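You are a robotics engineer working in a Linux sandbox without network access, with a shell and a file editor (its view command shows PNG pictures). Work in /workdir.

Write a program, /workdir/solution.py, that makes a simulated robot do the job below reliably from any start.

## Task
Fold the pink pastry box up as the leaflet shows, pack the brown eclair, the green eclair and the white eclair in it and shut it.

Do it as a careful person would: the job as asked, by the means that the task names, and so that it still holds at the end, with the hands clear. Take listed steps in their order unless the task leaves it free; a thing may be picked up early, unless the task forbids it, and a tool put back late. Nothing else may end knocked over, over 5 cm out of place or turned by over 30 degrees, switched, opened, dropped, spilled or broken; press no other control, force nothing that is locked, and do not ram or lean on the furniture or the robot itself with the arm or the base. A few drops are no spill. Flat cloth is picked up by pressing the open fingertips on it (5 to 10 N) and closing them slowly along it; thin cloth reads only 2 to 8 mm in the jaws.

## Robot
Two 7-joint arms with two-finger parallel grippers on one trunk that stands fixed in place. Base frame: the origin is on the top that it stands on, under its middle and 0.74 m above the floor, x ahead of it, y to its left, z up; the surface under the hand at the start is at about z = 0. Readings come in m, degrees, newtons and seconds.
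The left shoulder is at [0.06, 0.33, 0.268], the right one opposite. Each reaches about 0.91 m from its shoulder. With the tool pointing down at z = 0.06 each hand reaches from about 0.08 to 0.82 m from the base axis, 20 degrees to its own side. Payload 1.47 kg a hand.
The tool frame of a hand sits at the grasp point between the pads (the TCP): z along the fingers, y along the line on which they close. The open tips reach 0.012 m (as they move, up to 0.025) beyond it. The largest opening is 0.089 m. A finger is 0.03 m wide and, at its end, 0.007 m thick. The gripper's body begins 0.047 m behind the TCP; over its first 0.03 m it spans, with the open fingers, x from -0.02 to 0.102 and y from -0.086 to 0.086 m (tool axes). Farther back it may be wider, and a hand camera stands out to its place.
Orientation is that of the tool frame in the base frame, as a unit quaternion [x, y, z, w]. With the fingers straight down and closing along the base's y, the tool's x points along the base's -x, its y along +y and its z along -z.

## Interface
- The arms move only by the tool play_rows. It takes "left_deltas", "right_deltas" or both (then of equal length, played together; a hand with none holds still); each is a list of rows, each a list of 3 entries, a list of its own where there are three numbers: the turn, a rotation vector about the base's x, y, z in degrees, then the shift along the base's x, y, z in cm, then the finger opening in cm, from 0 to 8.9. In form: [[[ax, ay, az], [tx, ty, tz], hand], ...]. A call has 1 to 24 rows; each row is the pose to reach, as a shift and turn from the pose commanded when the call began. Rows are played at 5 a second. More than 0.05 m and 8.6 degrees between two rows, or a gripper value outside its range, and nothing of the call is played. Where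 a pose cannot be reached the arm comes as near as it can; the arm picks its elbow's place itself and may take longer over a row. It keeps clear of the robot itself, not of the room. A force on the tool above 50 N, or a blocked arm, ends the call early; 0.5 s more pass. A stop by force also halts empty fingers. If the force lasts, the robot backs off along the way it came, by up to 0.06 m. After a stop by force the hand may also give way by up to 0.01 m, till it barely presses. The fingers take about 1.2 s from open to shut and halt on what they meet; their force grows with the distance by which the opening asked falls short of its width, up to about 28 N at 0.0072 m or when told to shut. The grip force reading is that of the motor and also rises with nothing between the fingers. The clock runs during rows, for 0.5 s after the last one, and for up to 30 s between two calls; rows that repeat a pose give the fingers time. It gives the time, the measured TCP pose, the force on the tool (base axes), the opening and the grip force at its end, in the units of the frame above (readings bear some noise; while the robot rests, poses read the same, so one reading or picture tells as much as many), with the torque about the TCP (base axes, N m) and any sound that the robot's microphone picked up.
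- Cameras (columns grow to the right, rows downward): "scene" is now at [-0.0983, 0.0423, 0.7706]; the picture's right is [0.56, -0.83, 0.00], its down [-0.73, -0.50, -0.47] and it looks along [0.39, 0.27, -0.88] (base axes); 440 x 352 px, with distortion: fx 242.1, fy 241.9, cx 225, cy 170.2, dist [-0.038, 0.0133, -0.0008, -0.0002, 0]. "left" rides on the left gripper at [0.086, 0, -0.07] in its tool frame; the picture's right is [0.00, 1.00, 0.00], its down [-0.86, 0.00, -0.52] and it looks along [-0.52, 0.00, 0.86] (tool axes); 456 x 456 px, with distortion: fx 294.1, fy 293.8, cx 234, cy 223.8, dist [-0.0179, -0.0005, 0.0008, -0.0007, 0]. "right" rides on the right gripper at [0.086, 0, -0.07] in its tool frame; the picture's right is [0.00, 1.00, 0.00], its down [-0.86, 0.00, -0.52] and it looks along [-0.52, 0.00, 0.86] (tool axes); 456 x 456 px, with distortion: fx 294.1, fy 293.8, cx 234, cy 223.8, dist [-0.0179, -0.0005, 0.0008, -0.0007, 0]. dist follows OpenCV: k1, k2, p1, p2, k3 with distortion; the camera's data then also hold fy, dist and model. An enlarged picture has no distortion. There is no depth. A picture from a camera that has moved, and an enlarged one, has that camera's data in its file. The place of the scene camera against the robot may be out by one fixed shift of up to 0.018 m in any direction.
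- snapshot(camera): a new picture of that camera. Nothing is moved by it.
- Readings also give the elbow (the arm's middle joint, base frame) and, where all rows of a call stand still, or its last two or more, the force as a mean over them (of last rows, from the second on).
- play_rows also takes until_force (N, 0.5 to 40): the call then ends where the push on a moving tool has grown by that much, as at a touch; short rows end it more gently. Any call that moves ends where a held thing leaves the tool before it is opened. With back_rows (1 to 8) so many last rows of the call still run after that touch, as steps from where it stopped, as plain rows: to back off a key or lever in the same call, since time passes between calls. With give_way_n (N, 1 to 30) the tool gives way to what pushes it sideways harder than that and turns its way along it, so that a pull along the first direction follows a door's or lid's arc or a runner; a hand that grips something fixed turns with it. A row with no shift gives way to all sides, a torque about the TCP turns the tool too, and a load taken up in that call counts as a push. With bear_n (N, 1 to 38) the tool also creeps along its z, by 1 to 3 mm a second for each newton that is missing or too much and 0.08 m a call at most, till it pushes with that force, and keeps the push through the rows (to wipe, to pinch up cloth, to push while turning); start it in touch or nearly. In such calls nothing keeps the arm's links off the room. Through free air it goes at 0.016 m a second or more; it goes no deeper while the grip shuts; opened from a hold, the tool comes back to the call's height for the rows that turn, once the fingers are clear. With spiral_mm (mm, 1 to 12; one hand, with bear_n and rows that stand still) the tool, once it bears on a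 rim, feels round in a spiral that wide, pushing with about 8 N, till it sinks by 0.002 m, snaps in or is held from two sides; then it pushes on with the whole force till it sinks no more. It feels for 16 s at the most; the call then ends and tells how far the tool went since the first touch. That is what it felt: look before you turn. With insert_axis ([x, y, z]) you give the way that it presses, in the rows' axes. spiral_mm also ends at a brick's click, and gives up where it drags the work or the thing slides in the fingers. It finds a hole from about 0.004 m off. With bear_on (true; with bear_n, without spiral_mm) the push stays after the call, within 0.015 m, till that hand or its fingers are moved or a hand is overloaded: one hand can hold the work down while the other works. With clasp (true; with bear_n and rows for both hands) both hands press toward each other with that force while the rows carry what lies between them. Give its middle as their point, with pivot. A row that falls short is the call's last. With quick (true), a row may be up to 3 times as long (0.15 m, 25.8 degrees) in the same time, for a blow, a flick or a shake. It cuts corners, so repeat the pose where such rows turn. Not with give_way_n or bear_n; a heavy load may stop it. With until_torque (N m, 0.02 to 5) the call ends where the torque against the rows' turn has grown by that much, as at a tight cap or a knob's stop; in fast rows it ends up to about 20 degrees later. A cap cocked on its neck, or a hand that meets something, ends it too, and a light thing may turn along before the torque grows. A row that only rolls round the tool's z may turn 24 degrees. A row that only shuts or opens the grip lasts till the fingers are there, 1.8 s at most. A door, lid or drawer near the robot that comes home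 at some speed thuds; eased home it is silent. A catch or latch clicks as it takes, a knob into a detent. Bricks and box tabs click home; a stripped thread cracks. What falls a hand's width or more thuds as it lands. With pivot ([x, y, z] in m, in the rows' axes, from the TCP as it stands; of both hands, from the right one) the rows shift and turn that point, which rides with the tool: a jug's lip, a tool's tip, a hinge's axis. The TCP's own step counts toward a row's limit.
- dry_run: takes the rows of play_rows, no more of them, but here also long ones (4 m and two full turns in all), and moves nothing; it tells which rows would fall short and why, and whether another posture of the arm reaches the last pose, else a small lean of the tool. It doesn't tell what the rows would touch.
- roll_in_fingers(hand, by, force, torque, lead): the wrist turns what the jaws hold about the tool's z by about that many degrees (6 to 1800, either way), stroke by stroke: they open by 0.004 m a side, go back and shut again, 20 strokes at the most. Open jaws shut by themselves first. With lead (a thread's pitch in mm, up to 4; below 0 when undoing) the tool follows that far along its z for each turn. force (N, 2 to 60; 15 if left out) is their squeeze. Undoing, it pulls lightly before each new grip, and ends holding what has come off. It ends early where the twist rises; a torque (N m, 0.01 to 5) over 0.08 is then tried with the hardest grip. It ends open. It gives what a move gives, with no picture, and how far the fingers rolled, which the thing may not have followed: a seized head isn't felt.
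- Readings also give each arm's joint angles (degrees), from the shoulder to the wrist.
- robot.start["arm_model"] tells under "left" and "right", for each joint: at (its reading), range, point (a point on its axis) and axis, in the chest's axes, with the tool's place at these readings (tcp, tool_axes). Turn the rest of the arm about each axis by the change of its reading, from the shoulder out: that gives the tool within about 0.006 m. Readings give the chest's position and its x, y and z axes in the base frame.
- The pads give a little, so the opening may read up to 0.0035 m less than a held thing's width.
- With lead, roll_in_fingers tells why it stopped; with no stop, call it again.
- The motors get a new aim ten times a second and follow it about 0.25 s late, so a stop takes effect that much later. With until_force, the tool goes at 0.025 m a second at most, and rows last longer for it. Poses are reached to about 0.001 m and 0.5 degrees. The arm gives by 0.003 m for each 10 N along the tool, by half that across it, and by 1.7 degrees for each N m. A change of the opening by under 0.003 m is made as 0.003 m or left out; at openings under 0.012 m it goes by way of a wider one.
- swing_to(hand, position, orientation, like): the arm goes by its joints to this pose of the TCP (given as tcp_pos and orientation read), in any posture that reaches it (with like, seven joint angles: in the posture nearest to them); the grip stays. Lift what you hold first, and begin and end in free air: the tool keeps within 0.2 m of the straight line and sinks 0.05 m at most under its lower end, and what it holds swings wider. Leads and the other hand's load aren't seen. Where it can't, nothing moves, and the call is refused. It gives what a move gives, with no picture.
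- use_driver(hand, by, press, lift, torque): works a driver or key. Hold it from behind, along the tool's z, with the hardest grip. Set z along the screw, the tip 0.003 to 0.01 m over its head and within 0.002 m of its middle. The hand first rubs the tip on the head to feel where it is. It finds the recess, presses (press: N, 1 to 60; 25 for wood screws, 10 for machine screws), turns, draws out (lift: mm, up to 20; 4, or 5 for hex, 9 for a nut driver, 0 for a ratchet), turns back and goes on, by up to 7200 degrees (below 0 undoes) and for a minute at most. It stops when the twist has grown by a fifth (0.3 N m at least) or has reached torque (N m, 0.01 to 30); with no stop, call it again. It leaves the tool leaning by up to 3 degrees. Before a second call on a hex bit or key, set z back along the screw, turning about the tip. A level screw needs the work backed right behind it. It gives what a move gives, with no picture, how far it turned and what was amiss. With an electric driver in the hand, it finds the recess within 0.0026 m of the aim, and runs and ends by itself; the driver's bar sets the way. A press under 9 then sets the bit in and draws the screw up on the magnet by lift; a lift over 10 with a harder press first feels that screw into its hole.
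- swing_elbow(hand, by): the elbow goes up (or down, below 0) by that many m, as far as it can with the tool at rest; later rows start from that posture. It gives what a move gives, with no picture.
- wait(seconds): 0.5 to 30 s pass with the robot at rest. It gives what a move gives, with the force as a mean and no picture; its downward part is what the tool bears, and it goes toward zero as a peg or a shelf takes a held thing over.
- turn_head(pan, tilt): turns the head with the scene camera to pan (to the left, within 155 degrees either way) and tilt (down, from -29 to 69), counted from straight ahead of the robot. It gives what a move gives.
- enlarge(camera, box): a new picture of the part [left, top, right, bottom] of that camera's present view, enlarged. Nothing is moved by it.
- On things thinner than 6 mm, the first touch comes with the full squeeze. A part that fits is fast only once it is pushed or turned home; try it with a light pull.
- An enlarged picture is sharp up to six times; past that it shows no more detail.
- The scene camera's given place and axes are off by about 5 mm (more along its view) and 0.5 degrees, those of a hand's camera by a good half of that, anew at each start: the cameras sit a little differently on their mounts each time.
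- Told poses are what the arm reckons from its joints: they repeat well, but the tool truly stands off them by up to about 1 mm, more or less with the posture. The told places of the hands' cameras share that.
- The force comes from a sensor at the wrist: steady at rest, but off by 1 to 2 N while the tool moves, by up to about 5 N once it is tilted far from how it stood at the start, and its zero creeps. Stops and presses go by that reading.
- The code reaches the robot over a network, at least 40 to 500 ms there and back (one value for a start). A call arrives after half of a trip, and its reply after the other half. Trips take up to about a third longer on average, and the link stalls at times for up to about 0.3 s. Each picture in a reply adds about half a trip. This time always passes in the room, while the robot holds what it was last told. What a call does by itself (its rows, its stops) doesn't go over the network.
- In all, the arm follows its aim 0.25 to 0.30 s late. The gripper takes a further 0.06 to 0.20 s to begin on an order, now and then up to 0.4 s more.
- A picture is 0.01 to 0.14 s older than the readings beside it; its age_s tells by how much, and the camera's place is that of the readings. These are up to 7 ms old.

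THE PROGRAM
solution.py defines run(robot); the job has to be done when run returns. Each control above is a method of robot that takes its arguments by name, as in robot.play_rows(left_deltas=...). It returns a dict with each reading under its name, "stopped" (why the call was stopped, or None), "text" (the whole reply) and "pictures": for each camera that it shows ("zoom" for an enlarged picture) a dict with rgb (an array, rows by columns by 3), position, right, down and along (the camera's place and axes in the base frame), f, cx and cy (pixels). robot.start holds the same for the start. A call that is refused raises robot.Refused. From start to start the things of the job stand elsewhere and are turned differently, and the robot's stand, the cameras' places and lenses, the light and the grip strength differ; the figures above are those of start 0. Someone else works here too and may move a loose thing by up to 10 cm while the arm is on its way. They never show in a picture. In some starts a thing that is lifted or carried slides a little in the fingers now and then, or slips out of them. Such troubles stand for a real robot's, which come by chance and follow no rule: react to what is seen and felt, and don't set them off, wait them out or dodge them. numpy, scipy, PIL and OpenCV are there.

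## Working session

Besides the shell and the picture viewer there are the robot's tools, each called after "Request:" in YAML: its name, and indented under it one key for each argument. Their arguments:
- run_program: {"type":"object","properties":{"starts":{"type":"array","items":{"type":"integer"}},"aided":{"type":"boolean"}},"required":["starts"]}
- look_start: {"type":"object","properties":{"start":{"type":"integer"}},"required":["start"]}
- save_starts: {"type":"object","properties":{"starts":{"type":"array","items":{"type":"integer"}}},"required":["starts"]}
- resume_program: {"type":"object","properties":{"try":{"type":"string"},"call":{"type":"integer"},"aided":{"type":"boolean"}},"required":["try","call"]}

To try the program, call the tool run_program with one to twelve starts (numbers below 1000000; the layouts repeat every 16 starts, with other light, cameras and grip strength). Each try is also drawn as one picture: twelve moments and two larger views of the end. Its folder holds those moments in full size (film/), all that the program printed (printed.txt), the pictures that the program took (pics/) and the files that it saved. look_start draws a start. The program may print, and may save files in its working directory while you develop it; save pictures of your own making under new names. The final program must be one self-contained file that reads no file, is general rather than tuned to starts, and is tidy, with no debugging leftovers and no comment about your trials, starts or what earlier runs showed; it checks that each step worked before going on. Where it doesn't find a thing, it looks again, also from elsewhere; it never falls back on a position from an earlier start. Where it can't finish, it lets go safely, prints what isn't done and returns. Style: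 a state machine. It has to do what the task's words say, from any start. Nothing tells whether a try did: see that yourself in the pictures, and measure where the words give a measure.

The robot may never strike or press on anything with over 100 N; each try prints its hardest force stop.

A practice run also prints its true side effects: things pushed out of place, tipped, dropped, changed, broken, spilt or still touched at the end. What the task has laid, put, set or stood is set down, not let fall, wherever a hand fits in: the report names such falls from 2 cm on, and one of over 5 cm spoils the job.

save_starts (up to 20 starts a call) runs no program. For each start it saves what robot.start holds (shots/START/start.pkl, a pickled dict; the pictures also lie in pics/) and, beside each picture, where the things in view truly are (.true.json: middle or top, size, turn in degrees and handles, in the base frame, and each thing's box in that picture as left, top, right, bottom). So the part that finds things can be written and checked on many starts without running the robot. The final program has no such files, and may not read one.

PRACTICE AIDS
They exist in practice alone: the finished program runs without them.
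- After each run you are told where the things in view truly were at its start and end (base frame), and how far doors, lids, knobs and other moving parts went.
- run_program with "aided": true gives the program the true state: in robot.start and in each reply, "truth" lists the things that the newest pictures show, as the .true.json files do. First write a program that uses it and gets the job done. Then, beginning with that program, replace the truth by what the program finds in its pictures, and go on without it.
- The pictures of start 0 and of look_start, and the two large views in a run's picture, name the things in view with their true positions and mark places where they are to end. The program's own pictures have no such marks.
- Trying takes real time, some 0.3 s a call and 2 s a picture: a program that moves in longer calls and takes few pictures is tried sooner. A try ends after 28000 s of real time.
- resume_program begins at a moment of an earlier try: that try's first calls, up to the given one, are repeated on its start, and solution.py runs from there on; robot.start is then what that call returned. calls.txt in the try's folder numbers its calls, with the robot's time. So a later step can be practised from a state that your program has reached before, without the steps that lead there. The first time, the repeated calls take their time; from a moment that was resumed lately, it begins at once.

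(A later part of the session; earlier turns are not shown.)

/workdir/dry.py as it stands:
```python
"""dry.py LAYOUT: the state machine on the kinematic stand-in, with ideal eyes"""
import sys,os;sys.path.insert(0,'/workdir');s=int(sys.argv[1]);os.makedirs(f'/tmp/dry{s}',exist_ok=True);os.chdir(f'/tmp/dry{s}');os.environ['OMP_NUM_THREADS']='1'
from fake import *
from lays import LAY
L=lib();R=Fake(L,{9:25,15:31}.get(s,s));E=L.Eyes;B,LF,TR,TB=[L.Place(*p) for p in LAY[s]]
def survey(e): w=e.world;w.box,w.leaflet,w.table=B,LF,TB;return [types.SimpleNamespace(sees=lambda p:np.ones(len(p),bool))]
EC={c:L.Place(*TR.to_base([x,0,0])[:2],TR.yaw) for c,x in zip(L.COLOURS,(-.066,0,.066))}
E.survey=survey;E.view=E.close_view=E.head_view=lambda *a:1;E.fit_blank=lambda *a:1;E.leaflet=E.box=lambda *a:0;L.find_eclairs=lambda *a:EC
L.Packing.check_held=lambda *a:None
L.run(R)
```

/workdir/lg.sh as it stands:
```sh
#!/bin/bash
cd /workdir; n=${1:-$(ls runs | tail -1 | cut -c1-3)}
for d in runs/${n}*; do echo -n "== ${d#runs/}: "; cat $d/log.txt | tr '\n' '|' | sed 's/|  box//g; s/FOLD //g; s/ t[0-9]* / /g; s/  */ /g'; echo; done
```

Request:
run_program:
  starts: [0,4,3]
  aided: true

```text
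start 0: the program ran to its end; ended at 156 s after 82 calls; force stops 0; side effects: none; picture: runs/058_start0/film.png
truly, at the start (base frame, m): pink pastry box middle [0.124, 0.187, 0.002], turned 143.0 degrees; eclair middle [0.293, 0.477, 0.017], turned 42.0 degrees; pink pastry box inside top [0.123, 0.186, 0.003], turned 143.0 degrees; eclair middle [0.34, 0.524, 0.017], turned 45.0 degrees; eclair middle [0.387, 0.57, 0.017], turned 48.0 degrees; leaflet middle [0.281, 0.016, 0.133], turned -132.0 degrees; eclair tray middle [0.34, 0.524, 0.005], turned 45.0 degrees; pink pastry box left front ear middle [0.262, 0.202, 0.002], turned to -0.0 degrees (shut 90.0, open 0.0); pink pastry box left side middle [0.206, 0.126, 0.002], turned to -0.0 degrees (shut 90.0, open 0.0); door lever middle [0.442, 0.953, 0.281], turned to -0.0 degrees (shut 0.0, open 40.0); pink pastry box left back ear middle [0.15, 0.051, 0.002], turned to 0.0 degrees (shut 90.0, open 0.0); pink pastry box inner wall middle [0.215, 0.309, 0.002], turned to 0.0 degrees (shut 90.0, open 0.0)
truly, at the end (base frame, m): pink pastry box middle [0.004, 0.231, 0.002], turned 141.0 degrees; eclair middle [0.293, 0.477, 0.017], turned 42.0 degrees; pink pastry box inside top [0.003, 0.229, 0.003], turned 141.0 degrees; eclair middle [0.34, 0.524, 0.017], turned 45.0 degrees; eclair middle [0.387, 0.57, 0.017], turned 48.0 degrees; pink pastry box right back ear middle [-0.134, 0.221, 0.002], turned to 0.0 degrees (shut 90.0, open 0.0); pink pastry box right side middle [-0.075, 0.295, 0.002], turned to 0.0 degrees (shut 90.0, open 0.0); pink pastry box back wall middle [-0.055, 0.157, 0.002], turned to 0.0 degrees (shut 90.0, open 0.0); pink pastry box right lid wing middle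 [-0.184, 0.142, 0.002], turned to 0.0 degrees (shut 90.0, open 0.0); pink pastry box lid middle [-0.111, 0.087, 0.002], turned to -0.0 degrees (shut 90.0, open 0.0); pink pastry box right front ear middle [-0.016, 0.369, 0.002], turned to 0.2 degrees (shut 90.0, open 0.0); pink pastry box left back ear middle [0.025, 0.093, 0.002], turned to 0.3 degrees (shut 90.0, open 0.0); pink pastry box front wall middle [0.064, 0.304, 0.002], turned to -0.0 degrees (shut 90.0, open 0.0); pink pastry box lid flap middle [-0.164, 0.021, 0.002], turned to 0.0 degrees (shut 90.0, open 0.0); pink pastry box left lid wing middle [-0.042, 0.028, 0.002], turned to 0.0 degrees (shut 90.0, open 0.0); pink pastry box left side middle [0.084, 0.167, 0.002], turned to 0.3 degrees (shut 90.0, open 0.0)
truly, parts that move: pink pastry box left front ear turns from 90 (shut) to 0 (open) degrees: -0 at the start, -0 to -0 on the way, -0 at the end; pink pastry box left side turns from 90 (shut) to 0 (open) degrees: -0 at the start, -0 to 0.3 on the way, 0.3 at the end; door lever turns from 0 (shut) to 40 (open) degrees: -0 at the start, -0 to -0 on the way, -0 at the end; pink pastry box left back ear turns from 90 (shut) to 0 (open) degrees: 0 at the start, 0 to 0.3 on the way, 0.3 at the end; pink pastry box inner wall turns from 90 (shut) to 0 (open) degrees: 0 at the start, 0 to 0 on the way, 0 at the end; pink pastry box wall top turns from 90 (shut) to 0 (open) degrees: -0 at the start, -0 to -0 on the way, 0 at the end; pink pastry box front wall turns from 90 (shut) to 0 (open) degrees: -0 at the start, -0 to -0 on the way, -0 at the end; pink pastry box right front ear turns from 90 (shut) to 0 (open) degrees: -0 at the start, -0 to 0.2 on the way, 0.2 at the end

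start 4: the program ran to its end; ended at 91 s after 49 calls; force stops 0; side effects: none; picture: runs/058_start4/film.png
truly, at the start (base frame, m): pink pastry box middle [0.137, 0.196, 0.002], turned 179.0 degrees; eclair middle [0.2, 0.502, 0.017], turned 139.0 degrees; pink pastry box inside top [0.136, 0.195, 0.003], turned 179.0 degrees; eclair middle [0.148, 0.542, 0.017], turned 142.0 degrees; eclair middle [0.096, 0.583, 0.017], turned 145.0 degrees; door lever middle [-0.161, 0.886, 0.281], turned to -0.0 degrees (shut 0.0, open 40.0); leaflet middle [0.426, 0.26, 0.133], turned -93.0 degrees; eclair tray middle [0.148, 0.542, 0.005], turned 142.0 degrees; pink pastry box left back ear middle [0.237, 0.1, 0.002], turned to 0.0 degrees (shut 90.0, open 0.0); pink pastry box left lid wing middle [0.224, 0.007, 0.002], turned to 0.0 degrees (shut 90.0, open 0.0); pink pastry box left side middle [0.239, 0.194, 0.002], turned to -0.0 degrees (shut 90.0, open 0.0); pink pastry box back wall middle [0.135, 0.101, 0.002], turned to -0.0 degrees (shut 90.0, open 0.0); pink pastry box lid middle [0.133, 0.012, 0.002], turned to 0.0 degrees (shut 90.0, open 0.0); pink pastry box left front ear middle [0.24, 0.289, 0.002], turned to -0.0 degrees (shut 90.0, open 0.0); pink pastry box lid flap middle [0.131, -0.073, 0.002], turned to 0.0 degrees (shut 90.0, open 0.0)
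truly, at the end (base frame, m): pink pastry box middle [0.137, 0.196, 0.002], turned 179.0 degrees; eclair middle [0.2, 0.502, 0.017], turned 139.0 degrees; pink pastry box inside top [0.136, 0.195, 0.003], turned 179.0 degrees; eclair middle [0.148, 0.542, 0.017], turned 142.0 degrees; eclair middle [0.096, 0.583, 0.017], turned 145.0 degrees; leaflet middle [0.426, 0.26, 0.133], turned -93.0 degrees; pink pastry box left side middle [0.239, 0.194, 0.002], turned to -0.0 degrees (shut 90.0, open 0.0); pink pastry box left front ear middle [0.24, 0.289, 0.002], turned to -0.0 degrees (shut 90.0, open 0.0); pink pastry box left back ear middle [0.237, 0.1, 0.002], turned to 0.0 degrees (shut 90.0, open 0.0)
truly, parts that move: door lever turns from 0 (shut) to 40 (open) degrees: -0 at the start, -0 to -0 on the way, -0 at the end; pink pastry box left back ear turns from 90 (shut) to 0 (open) degrees: 0 at the start, 0 to 0 on the way, 0 at the end; pink pastry box left lid wing turns from 90 (shut) to 0 (open) degrees: 0 at the start, 0 to 0 on the way, 0 at the end; pink pastry box left side turns from 90 (shut) to 0 (open) degrees: -0 at the start, -0 to -0 on the way, -0 at the end; pink pastry box back wall turns from 90 (shut) to 0 (open) degrees: -0 at the start, -0 to -0 on the way, -0 at the end; pink pastry box lid turns from 90 (shut) to 0 (open) degrees: 0 at the start, 0 to 0 on the way, 0 at the end; pink pastry box left front ear turns from 90 (shut) to 0 (open) degrees: -0 at the start, -0 to -0 on the way, -0 at the end; pink pastry box lid flap turns from 90 (shut) to 0 (open) degrees: 0 at the start, 0 to 0 on the way, 0 at the end

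start 3: the program ran to its end; ended at 244 s after 120 calls; force stops 0; side effects: none; picture: runs/058_start3/film.png
truly, at the start (base frame, m): pink pastry box middle [0.087, -0.156, 0.002], turned -27.0 degrees; eclair middle [0.06, -0.521, 0.017], turned -31.0 degrees; pink pastry box inside top [0.088, -0.155, 0.003], turned -27.0 degrees; eclair middle [0.119, -0.551, 0.017], turned -28.0 degrees; eclair middle [0.178, -0.581, 0.017], turned -24.0 degrees; pink pastry box right lid wing middle [0.253, -0.03, 0.002], turned to 0.0 degrees (shut 90.0, open 0.0); eclair tray middle [0.119, -0.551, 0.005], turned -28.0 degrees; pink pastry box right back ear middle [0.221, -0.118, 0.002], turned to 0.0 degrees (shut 90.0, open 0.0); pink pastry box lid middle [0.17, 0.008, 0.002], turned to 0.0 degrees (shut 90.0, open 0.0); pink pastry box lid flap middle [0.208, 0.084, 0.002], turned to 0.0 degrees (shut 90.0, open 0.0); pink pastry box right side middle [0.178, -0.202, 0.002], turned to -0.0 degrees (shut 90.0, open 0.0); pink pastry box back wall middle [0.13, -0.072, 0.002], turned to -0.0 degrees (shut 90.0, open 0.0); pink pastry box left lid wing middle [0.09, 0.052, 0.002], turned to 0.0 degrees (shut 90.0, open 0.0)
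truly, at the end (base frame, m): pink pastry box middle [0.132, -0.263, 0.002], turned -56.0 degrees; eclair middle [0.06, -0.521, 0.017], turned -31.0 degrees; pink pastry box inside top [0.133, -0.262, 0.003], turned -56.0 degrees; pink pastry box left side middle [0.084, -0.192, 0.026], turned to 69.6 degrees (shut 90.0, open 0.0); pink pastry box left back ear middle [0.162, -0.139, 0.025], turned to -1.1 degrees (shut 90.0, open 0.0); pink pastry box left front ear middle [0.003, -0.24, 0.023], turned to -11.2 degrees (shut 90.0, open 0.0); pink pastry box back wall middle [0.21, -0.21, 0.002], turned to 0.0 degrees (shut 90.0, open 0.0); pink pastry box front wall middle [0.053, -0.315, 0.002], turned to 0.0 degrees (shut 90.0, open 0.0); pink pastry box left lid wing middle [0.236, -0.082, 0.002], turned to 0.0 degrees (shut 90.0, open 0.0); pink pastry box wall top middle [0.029, -0.332, 0.002], turned to -0.0 degrees (shut 90.0, open 0.0); pink pastry box lid middle [0.285, -0.16, 0.002], turned to -0.0 degrees (shut 90.0, open 0.0); pink pastry box right side middle [0.189, -0.347, 0.002], turned to 0.2 degrees (shut 90.0, open 0.0); pink pastry box inner wall middle [0.005, -0.347, 0.002], turned to -0.0 degrees (shut 90.0, open 0.0); pink pastry box right back ear middle [0.267, -0.295, 0.002], turned to 0.3 degrees (shut 90.0, open 0.0); pink pastry box right front ear middle [0.11, -0.4, 0.002], turned to 0.1 degrees (shut 90.0, open 0.0); pink pastry box right lid wing middle [0.338, -0.234, 0.002], turned to 0.0 degrees (shut 90.0, open 0.0)
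truly, parts that move: pink pastry box right lid wing turns from 90 (shut) to 0 (open) degrees: 0 at the start, 0 to 0 on the way, 0 at the end; pink pastry box right back ear turns from 90 (shut) to 0 (open) degrees: 0 at the start, 0 to 0.3 on the way, 0.3 at the end; pink pastry box lid turns from 90 (shut) to 0 (open) degrees: 0 at the start, -0.2 to 0 on the way, -0 at the end; pink pastry box lid flap turns from 90 (shut) to 0 (open) degrees: 0 at the start, 0 to 0 on the way, 0 at the end; pink pastry box right side turns from 90 (shut) to 0 (open) degrees: -0 at the start, -0 to 0.2 on the way, 0.2 at the end; pink pastry box back wall turns from 90 (shut) to 0 (open) degrees: -0 at the start, -0 to 0.2 on the way, 0 at the end; pink pastry box left lid wing turns from 90 (shut) to 0 (open) degrees: 0 at the start, 0 to 0 on the way, 0 at the end; pink pastry box inner wall turns from 90 (shut) to 0 (open) degrees: 0 at the start, 0 to 0 on the way, -0 at the end
```

```bash
cd /workdir && ./lg.sh
```

```text
== 058_start0: SURVEY #0 | survey (122 190 143.3) (281 19 -132.0) (303 96 -134.2)|FIND_TRAY #16 | ecl g(341 524 45.4) b(293 478 41.2) w(388 570 47.2)|CLEAR #20 | leaflet (249 162 -92.0) [0.281, 0.016, 0.133] -132.0|TROUBLE the leaflet has been moved clear:1876 move_leaflet:1864|RECOVER #27 (124 187 143.1) |CLEAR #30 | leaflet (249 162 -92.0) [0.281, 0.016, 0.133] -132.0|CALIBRATE #33 | calibrate (123 188 143.4) (249 162 -92.0) (303 96 -134.2)|SHIFT #60 |TROUBLE no place on the table serves for the next step shift:1943|RECOVER #60 |SHIFT #63 (4 230 141.2) |SHIFT #82 |TROUBLE no place on the table serves for the next step shift:1943|END real 189 left 14 packed 0|
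== 058_start3: SURVEY #0 | survey (86 -158 -26.8) (-210 -169 78.5) (-155 -180 90.0)|FIND_TRAY #17 | ecl g(118 -552 152.6) b(60 -522 149.2) w(174 -582 154.9)|CLEAR #22 |CALIBRATE #22 | calibrate (86 -157 -26.6) (-210 -169 78.5) (-155 -180 90.0)|SHIFT #45 |#62 left side l1.0 r1.1 (97 -204 -26.0) ls=70 lfe=-11 |SHIFT #89 |#107 right side r1.8 l1.0| refused right [ 46. -25. 2. 75. 1. 130. 125.] [ 59. -28. -19. 95. 34. 81. 77.] [ 85. 16. -0. 118. 0. 46. 119.]|TROUBLE swing_to was refused: it found no way there; nothing moved fold:1947 take_places:682 travel:2103 travel:672 swing:409|RECOVER #109 |#114 right side r1.8 l1.0| refused right [ 46. -25. 2. 75. 1. 130. 125.] [ 59. -28. -19. 95. 34. 81. 77.] [ 85. 14. -0. 116. 0. 50. 119.]|TROUBLE swing_to was refused: it found no way there; nothing moved fold:1947 take_places:682 travel:2103 travel:672 swing:409|RECOVER #116 |#119 right side r1.8 l1.0| refused right [ 46. -25. 2. 75. 1. 130. 125.] [ 59. -28. -19. 95. 34. 81. 77.] [ 85. 14. -0. 116. 0. 50. 119.]|TROUBLE swing_to was refused: it found no way there; nothing moved fold:1947 take_places:682 travel:2103 travel:672 swing:409|END real 263 left 13 packed 0|
== 058_start4: SURVEY #0 | survey (138 194 178.9) (429 257 -92.2) (345 170 -90.0)|FIND_TRAY #18 | ecl g(149 545 141.4)| ecl g(149 545 142.1) b(201 505 139.1) w(96 586 144.8)|CLEAR #25 | leaflet (346 356 -101.8) [0.426, 0.26, 0.133] -93.0|TROUBLE the leaflet has been moved clear:1876 move_leaflet:1864|RECOVER #32 (137 196 178.9) |CLEAR #35 | leaflet (432 258 -89.8) [0.426, 0.26, 0.133] -93.0|TROUBLE the leaflet has been moved clear:1876 move_leaflet:1864|RECOVER #40 |CLEAR #43 | leaflet (344 359 -98.2) [0.426, 0.26, 0.133] -93.0|TROUBLE the leaflet has been moved clear:1876 move_leaflet:1864|END real 102 left 14 packed 0|
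```

```bash
cd /workdir && wc src/*.py dev/k.py && cat build.sh lg.sh d.sh
```

```text
   182    853   6367 src/a_geometry.py
   130    953   6544 src/b_arm.py
   102    488   4626 src/c_rig.py
   268   1568  13287 src/d_plan.py
   297   1955  16212 src/e_see.py
   379   2287  17582 src/f_fold.py
   140    793   7389 src/g_stage.py
    96    540   5004 src/h_eyes.py
   193   1069   9505 src/i_move.py
   227    997  10238 src/j_job.py
   109    373   6105 dev/k.py
  2123  11876 102859 total
#!/bin/bash
cd /workdir; cat src/*.py > /tmp/lib.py; cp /tmp/lib.py solution.py; for f in "$@"; do cat dev/$f.py >> solution.py; done; python3 -m py_compile solution.py
#!/bin/bash
cd /workdir; n=${1:-$(ls runs | tail -1 | cut -c1-3)}
for d in runs/${n}*; do echo -n "== ${d#runs/}: "; cat $d/log.txt | tr '\n' '|' | sed 's/|  box//g; s/FOLD //g; s/ t[0-9]* / /g; s/  */ /g'; echo; done
#!/bin/bash
cd /workdir; echo "$@" | tr ' ' '\n' | xargs -P2 -I{} timeout 900 python3 dry.py {}
for s in "$@"; do echo -n "$s: "; grep -v 'survey\|SURVEY\|FIND\|ecl \|CALIB\|calib' /tmp/dry$s/log.txt | tr '\n' '|' | sed 's/|  box//g; s/#[0-9]* t[0-9]* //g; s/FOLD //g; s/ [a-z]*=[0-9]*//g' | python3 -c "
import sys,re;s=sys.stdin.read();last=[0]
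def f(m):
    r='' if m[0]==last[0] else m[0];last[0]=m[0];return r
print(re.sub(r' \([-\d. ]*\)',f,s))"; done
```

```bash
cd /workdir && cat src/a_geometry.py src/b_arm.py
```

```text
"""Folds the pastry box as its leaflet shows, packs the three eclairs and shuts the lid."""
import copy
import enum
import functools
import itertools
import re

import cv2
import numpy as np
from scipy import ndimage
from scipy.spatial import ConvexHull
from scipy.spatial.transform import Rotation

HANDS = ("left", "right")
OTHER = {"left": "right", "right": "left"}
X, Y, Z = np.eye(3)
RANDOM = np.random.default_rng(0)


class Trouble(Exception):
    """A step did not go as it should; the state machine decides what follows."""


# ---------------------------------------------------------------- geometry

def unit(v):
    v = np.asarray(v, float)
    return v / np.linalg.norm(v, axis=-1, keepdims=True)


def length(v):
    return np.sqrt(np.einsum("...i,...i", v, v))


def turn(axis, degrees):
    return Rotation.from_rotvec(unit(axis) * np.radians(degrees)).as_matrix()


def about(axis, radians):
    """Stacks of turns about a coordinate axis (1 for y, 2 for z)."""
    i, j = (axis + 1) % 3, (axis + 2) % 3
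    m = np.zeros(np.shape(radians) + (3, 3))
    m[..., axis, axis] = 1
    m[..., i, i] = m[..., j, j] = np.cos(radians)
    m[..., j, i] = np.sin(radians)
    m[..., i, j] = -m[..., j, i]
    return m


def heading(degrees):
    return turn(Z, degrees)[:, 0]


def bearing(v):
    return np.degrees(np.arctan2(v[1], v[0]))


def wrap(degrees, period=360):
    return (degrees + period / 2) % period - period / 2


def transposed(m):
    return np.swapaxes(m, -1, -2)


def apply(m, v):
    return (m @ np.asarray(v)[..., None])[..., 0]


def pointing_down(yaw, lean=0.0, toward=0.0):
    """Tool axes with the camera side at `yaw` and the wrist leaning to the bearing `toward`."""
    return turn(heading(toward + 90), lean) @ turn(Z, yaw) @ np.diag([1.0, -1.0, -1.0])


class Place:
    """Where a thing stands on the table: a point and a yaw."""

    def __init__(self, x, y, yaw):
        self.origin = np.array([x, y, 0.0])
        self.yaw = yaw
        self.pose = np.array([x, y, yaw], float)
        self.axes = turn(Z, yaw)

    def to_base(self, points):
        return np.asarray(points) @ self.axes.T + self.origin

    def to_local(self, points):
        return (np.asarray(points) - self.origin) @ self.axes

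    def moved(self, dx, dy, dyaw=0.0):
        return Place(self.origin[0] + dx, self.origin[1] + dy, self.yaw + dyaw)


def placed(points, poses):
    """The points of a thing for each of a stack of poses (x, y, yaw)."""
    return points @ transposed(about(2, np.radians(poses[:, 2]))) + (poses * [1, 1, 0])[:, None]


def grid(*ranges):
    return np.stack(np.meshgrid(*ranges, indexing="ij"), -1).reshape(-1, len(ranges))


def block_distance(points, low, high):
    beyond = np.maximum(np.asarray(low) - points, points - np.asarray(high))
    return length(np.maximum(beyond, 0)) + np.minimum(beyond.max(-1), 0)


def rim_points(outline, spacing):
    """Points along an outline, and the outward direction at each."""
    points, normals = [], []
    for a, b in zip(outline, np.roll(outline, -1, 0)):
        n = int(length(b - a) / spacing) + 1
        points += [a + (b - a) * (k + 0.5) / n for k in range(n)]
        normals += [unit(np.cross(b - a, Z))] * n
    return np.array(points), np.array(normals)


# ---------------------------------------------------------------- the box
# Box frame: origin under the middle of the floor, x to the right side, y to the lid.

CARD = 0.003


class Panel:
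    """A stiff piece of the blank: its outline when flat and the crease that it hangs on."""

    def __init__(self, parent, crease, outward, outline):
        self.parent = parent
        self.pivot = np.array([crease[0] / 1000, crease[1] / 1000, CARD / 2])
        self.outward = np.array([*outward, 0.0])
        self.axis = np.cross(self.outward, Z)
        self.outline = np.array([[x / 1000, y / 1000, CARD / 2] for x, y in outline])
        if np.cross(self.outline, np.roll(self.outline, -1, 0))[:, 2].sum() < 0:
            self.outline = self.outline[::-1]
        self.low = self.outline.min(0) - Z * CARD / 2
        self.high = self.outline.max(0) + Z * CARD / 2
        self.sides = ConvexHull(self.outline[:, :2]).equations
        self.depth = ((self.outline - self.pivot) @ self.outward).max()


def blank_panels():
    """The cut of the blank, in mm."""
    def mirrored(half):
        return half + [(-x, y) for x, y in reversed(half)]

    panels = {
        "floor": Panel(None, (0, 0), (0, 1), mirrored([(76.5, -69), (76.5, 69)])),
        "front wall": Panel("floor", (0, -69), (0, -1), mirrored([(78, -69), (78, -121)])),
        "wall top": Panel("front wall", (0, -121), (0, -1), mirrored([(74, -121), (74, -128)])),
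        "inner wall": Panel("wall top", (0, -128), (0, -1), mirrored(
            [(73.5, -128), (71, -177), (59, -177), (57, -179.5), (26, -179.5), (24, -177)])),
        "back wall": Panel("floor", (0, 69), (0, 1), mirrored([(76.5, 69), (76.5, 120)])),
        "lid": Panel("back wall", (0, 120), (0, 1), mirrored([(72, 120), (72, 247.5)])),
        "lid flap": Panel("lid", (0, 247.5), (0, 1), mirrored([(66.5, 247.5), (56, 290)])),
    }
    for word, s in (("left", -1), ("right", 1)):
        side = word + " side"
        panels[side] = Panel("floor", (76.5 * s, 0), (s, 0), [
            (x * s, y) for x, y in [(76.5, -66), (127.5, -66), (127.5, 66), (76.5, 66)]])
        for end, e in (("front", -1), ("back", 1)):
            panels[f"{word} {end} ear"] = Panel(side, (76.5 * s, 66 * e), (0, e), [
                (x * s, y * e) for x, y in
                [(79.5, 66), (125.5, 66), (125.5, 105), (115.5, 125), (79.5, 125)]])
        panels[word + " lid wing"] = Panel("lid", (72 * s, 184), (s, 0), [
            (x * s, y) for x, y in [(72, 126), (80.5, 127.5), (89, 133), (98, 142.5), (106.5, 156),
                                    (114.5, 173), (114.5, 224), (72, 241.5)]])
    return panels


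PANELS = blank_panels()


def panel_frames(angles):
    """For each panel the turn and shift that take its flat points to the folded box frame."""
    frames = {None: (np.eye(3), np.zeros(3))}
    for name, panel in PANELS.items():
        axes, shift = frames[panel.parent]
        fold = turn(panel.axis, angles.get(name, 0.0))
        frames[name] = (axes @ fold, shift + axes @ (panel.pivot - fold @ panel.pivot))
    del frames[None]
    return frames


# ---------------------------------------------------------------- the arms

SHOULDER = {"left": np.array([0.06, 0.33, 0.268]), "right": np.array([0.06, -0.33, 0.268])}
JOINT_SIGN = {"left": np.array([-1.0, 1, -1, 1, -1, 1, -1]), "right": np.ones(7)}
JOINT_LOW = np.array([-175.0, -116, -175, -3, -175, -95, -175])
JOINT_HIGH = np.array([175.0, 118, 175, 181, 175, 178, 175])
UPPER_ARM = np.array([0.0525, 0, 0.293])
FOREARM = np.array([-0.0775, 0, 0.3425])
WRIST_TO_TCP = np.array([-0.076, 0, 0.2468])
JOINT_STIFFNESS = np.array([1500, 1500, 600, 600, 600, 600, 600])
FINGER_HALF_WIDTH = 0.015
FINGER_THICKNESS = 0.0055

# Link number, two end points, radius (mm) and sphere count of the left arm's hull.
ARM_HULL = [
    (0, (0, 0, -245), (0, 0, -120), 52, 4), (1, (0, 5, -75), (0, 25, 0), 52, 3),
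    (1, (0, -30, 0), (0, -30, 0), 52, 1), (2, (0, -83, 0), (0, -83, 100), 49, 3),
    (2, (0, -40, 105), (0, 0, 110), 48, 2), (2, (0, 0, 160), (0, 0, 210), 49, 2),
    (3, (25, -10, 250), (52, -20, 293), 49, 2), (3, (52, 28, 293), (52, 28, 293), 46, 1),
    (4, (0, 72, 0), (-77, 72, 80), 44, 3), (4, (-77, 35, 90), (-77, 35, 90), 44, 1),
    (4, (-77, 0, 95), (-77, 0, 220), 44, 4), (5, (0, 45, -85), (0, 55, 0), 39, 3),
    (6, (0, -10, 0), (0, 20, 0), 44, 2), (6, (-38, -3, 0), (-38, -3, 0), 44, 1),
    (6, (-76, 0, -15), (-76, 0, 97), 43, 4),
]
ARM_LINK = np.array([link for link, _, _, _, n in ARM_HULL for _ in range(n)])
ARM_CENTRE = np.vstack([np.linspace(a, b, n) for _, a, b, _, n in ARM_HULL]) / 1000
HAND_RADIUS = [37, 37, 40, 40, 24, 14, 29, 17, 17, 15, 15, 15, 15]
RADIUS = np.array([r for _, _, _, r, n in ARM_HULL for _ in range(n)] + HAND_RADIUS) / 1000
LINK = np.concatenate([ARM_LINK, np.full(len(HAND_RADIUS), 7)])
MOVING = slice(4, None)
PALM = slice(len(ARM_LINK), -4)
FINGERS = slice(-4, None)


def tip_reach(gap):
    """How far the fingertips stand beyond the TCP; the linkage swings them on an arc."""
    return np.sqrt(0.055 ** 2 - (gap / 2 - 0.009) ** 2) - 0.0299


def hand_centres(gap):
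    tip, half = tip_reach(gap), gap / 2
    body = [(0, 0.018, -0.08), (0, -0.018, -0.08), (0, 0.01, -0.115), (0, -0.01, -0.115),
            (0.093, 0, -0.082), (0.06, 0, -0.103), (-0.042, 0, -0.1)]
    jaw = [(0.036 + 0.78 * half, tip - 0.073), (half + 0.005, tip - 0.036), (half + 0.003, tip - 0.012)]
    return np.array(body + [(0, s * y, z) for y, z in jaw for s in (1, -1)])


class Postures:
    """Forward kinematics of one arm for a stack of joint readings."""

    def __init__(self, hand, joints):
        self.hand = hand
        angles = np.radians(np.atleast_2d(joints)) * JOINT_SIGN[hand] + np.pi * np.eye(7)[6]
        axes = [np.tile(np.eye(3), (len(angles), 1, 1))]
        for i in range(7):
            axes.append(axes[-1] @ about(1 if i % 2 else 2, angles[:, i]))
        shoulder = np.tile(SHOULDER[hand], (len(angles), 1))
        self.elbow = shoulder + axes[3] @ UPPER_ARM
        wrist = self.elbow + axes[4] @ FOREARM
        self.tcp = wrist + axes[6] @ WRIST_TO_TCP
        self.tool = axes[7]
        self.axes = np.stack(axes, 1)
        self.origins = np.stack([shoulder] * 4 + [self.elbow, wrist, wrist, self.tcp], 1)

    def jacobian(self):
        spin = np.stack([self.axes[:, i + 1, :, 1 if i % 2 else 2] for i in range(7)], 1)
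        spin = spin * JOINT_SIGN[self.hand][:, None]
        return transposed(np.concatenate([np.cross(spin, self.tcp[:, None] - self.origins[:, 1:]), spin], 2))

    def give(self):
        """How far the tool gives under a force, in m for each N."""
        jac, along = self.jacobian()[:, :3], self.tool[:, :, 2:]
        return jac / JOINT_STIFFNESS @ transposed(jac) + 1.4e-4 * np.eye(3) + 1e-4 * along @ transposed(along)

    def spheres(self, gap):
        mirror = [1, 1 if self.hand == "left" else -1, 1]
        local = np.vstack([ARM_CENTRE * mirror, hand_centres(gap)])
        parts = [local[LINK == i] @ transposed(self.axes[:, i]) + self.origins[:, i, None] for i in range(8)]
        return np.concatenate(parts, 1)


def joint_margin(joints):
    return np.minimum(joints - JOINT_LOW, JOINT_HIGH - joints).min(-1)


def solve_postures(hand, points, tools, step=8):
    """All postures, by steps of the last joint, for a stack of poses; also the pose of each."""
    t7 = np.radians(np.arange(-164.0, 165, step))
    wrist_axes = np.reshape(tools, (-1, 1, 3, 3)) @ about(2, -t7 - np.pi)
    span = np.reshape(points, (-1, 1, 3)) - wrist_axes @ WRIST_TO_TCP - SHOULDER[hand]
    a, b = length(UPPER_ARM), length(FOREARM)
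    bend = np.arctan2(UPPER_ARM[0], UPPER_ARM[2]) - np.arctan2(FOREARM[0], FOREARM[2])
    found = []
    with np.errstate(invalid="ignore"):
        t4 = np.arccos((length(span) ** 2 - a * a - b * b) / (2 * a * b)) + bend
        u = about(1, -t4) @ UPPER_ARM + FOREARM
        v = apply(transposed(wrist_axes), span)
        roll = np.arcsin(-v[..., 1] / u[..., 0])
        for t5, s in itertools.product((roll, np.pi - roll), (1, -1)):
            t6 = np.arctan2(u[..., 0] * np.cos(t5), u[..., 2]) - np.arctan2(v[..., 0], v[..., 2])
            m = wrist_axes @ about(1, -t6) @ about(2, -t5) @ about(1, -t4)
            found.append(np.stack([np.arctan2(s * m[..., 1, 2], s * m[..., 0, 2]), s * np.arccos(m[..., 2, 2]),
                                   np.arctan2(s * m[..., 2, 1], -s * m[..., 2, 0]), t4, t5, t6, t7 + 0 * t4], -1))
        joints = wrap(np.degrees(np.concatenate(found, 1)) * JOINT_SIGN[hand])
        good = joint_margin(joints) > 8
    return joints[good], np.nonzero(good)[0]


def follow(hand, joints, points, tools):
    """The postures that the controller takes for nearby poses: the least joint motion."""
    for _ in range(8):
        arm = Postures(hand, joints)
        twist = np.cross(transposed(arm.tool), transposed(tools)).sum(-2) / 2
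        miss = np.concatenate([points - arm.tcp, twist], 1)
        size = length(miss * [1, 1, 1, 0.2, 0.2, 0.2])
        miss *= 0.035 / np.maximum(size, 0.035)[:, None]
        jac = arm.jacobian()
        pull = np.linalg.solve(jac @ transposed(jac) + 1e-5 * np.eye(6), miss[..., None])
        joints = joints + np.degrees(transposed(jac) @ pull)[..., 0]
        if size.max() < 0.003:
            break
    return joints, size < 0.003


def hull_gap(a, radius_a, b, radius_b):
    """The least distance between two (stacks of) sets of spheres."""
    squared = length(a)[..., :, None] ** 2 + length(b)[..., None, :] ** 2 - 2 * a @ transposed(b)
    return (np.sqrt(np.maximum(squared, 0)) - radius_a[:, None] - radius_b).min((-1, -2))
```

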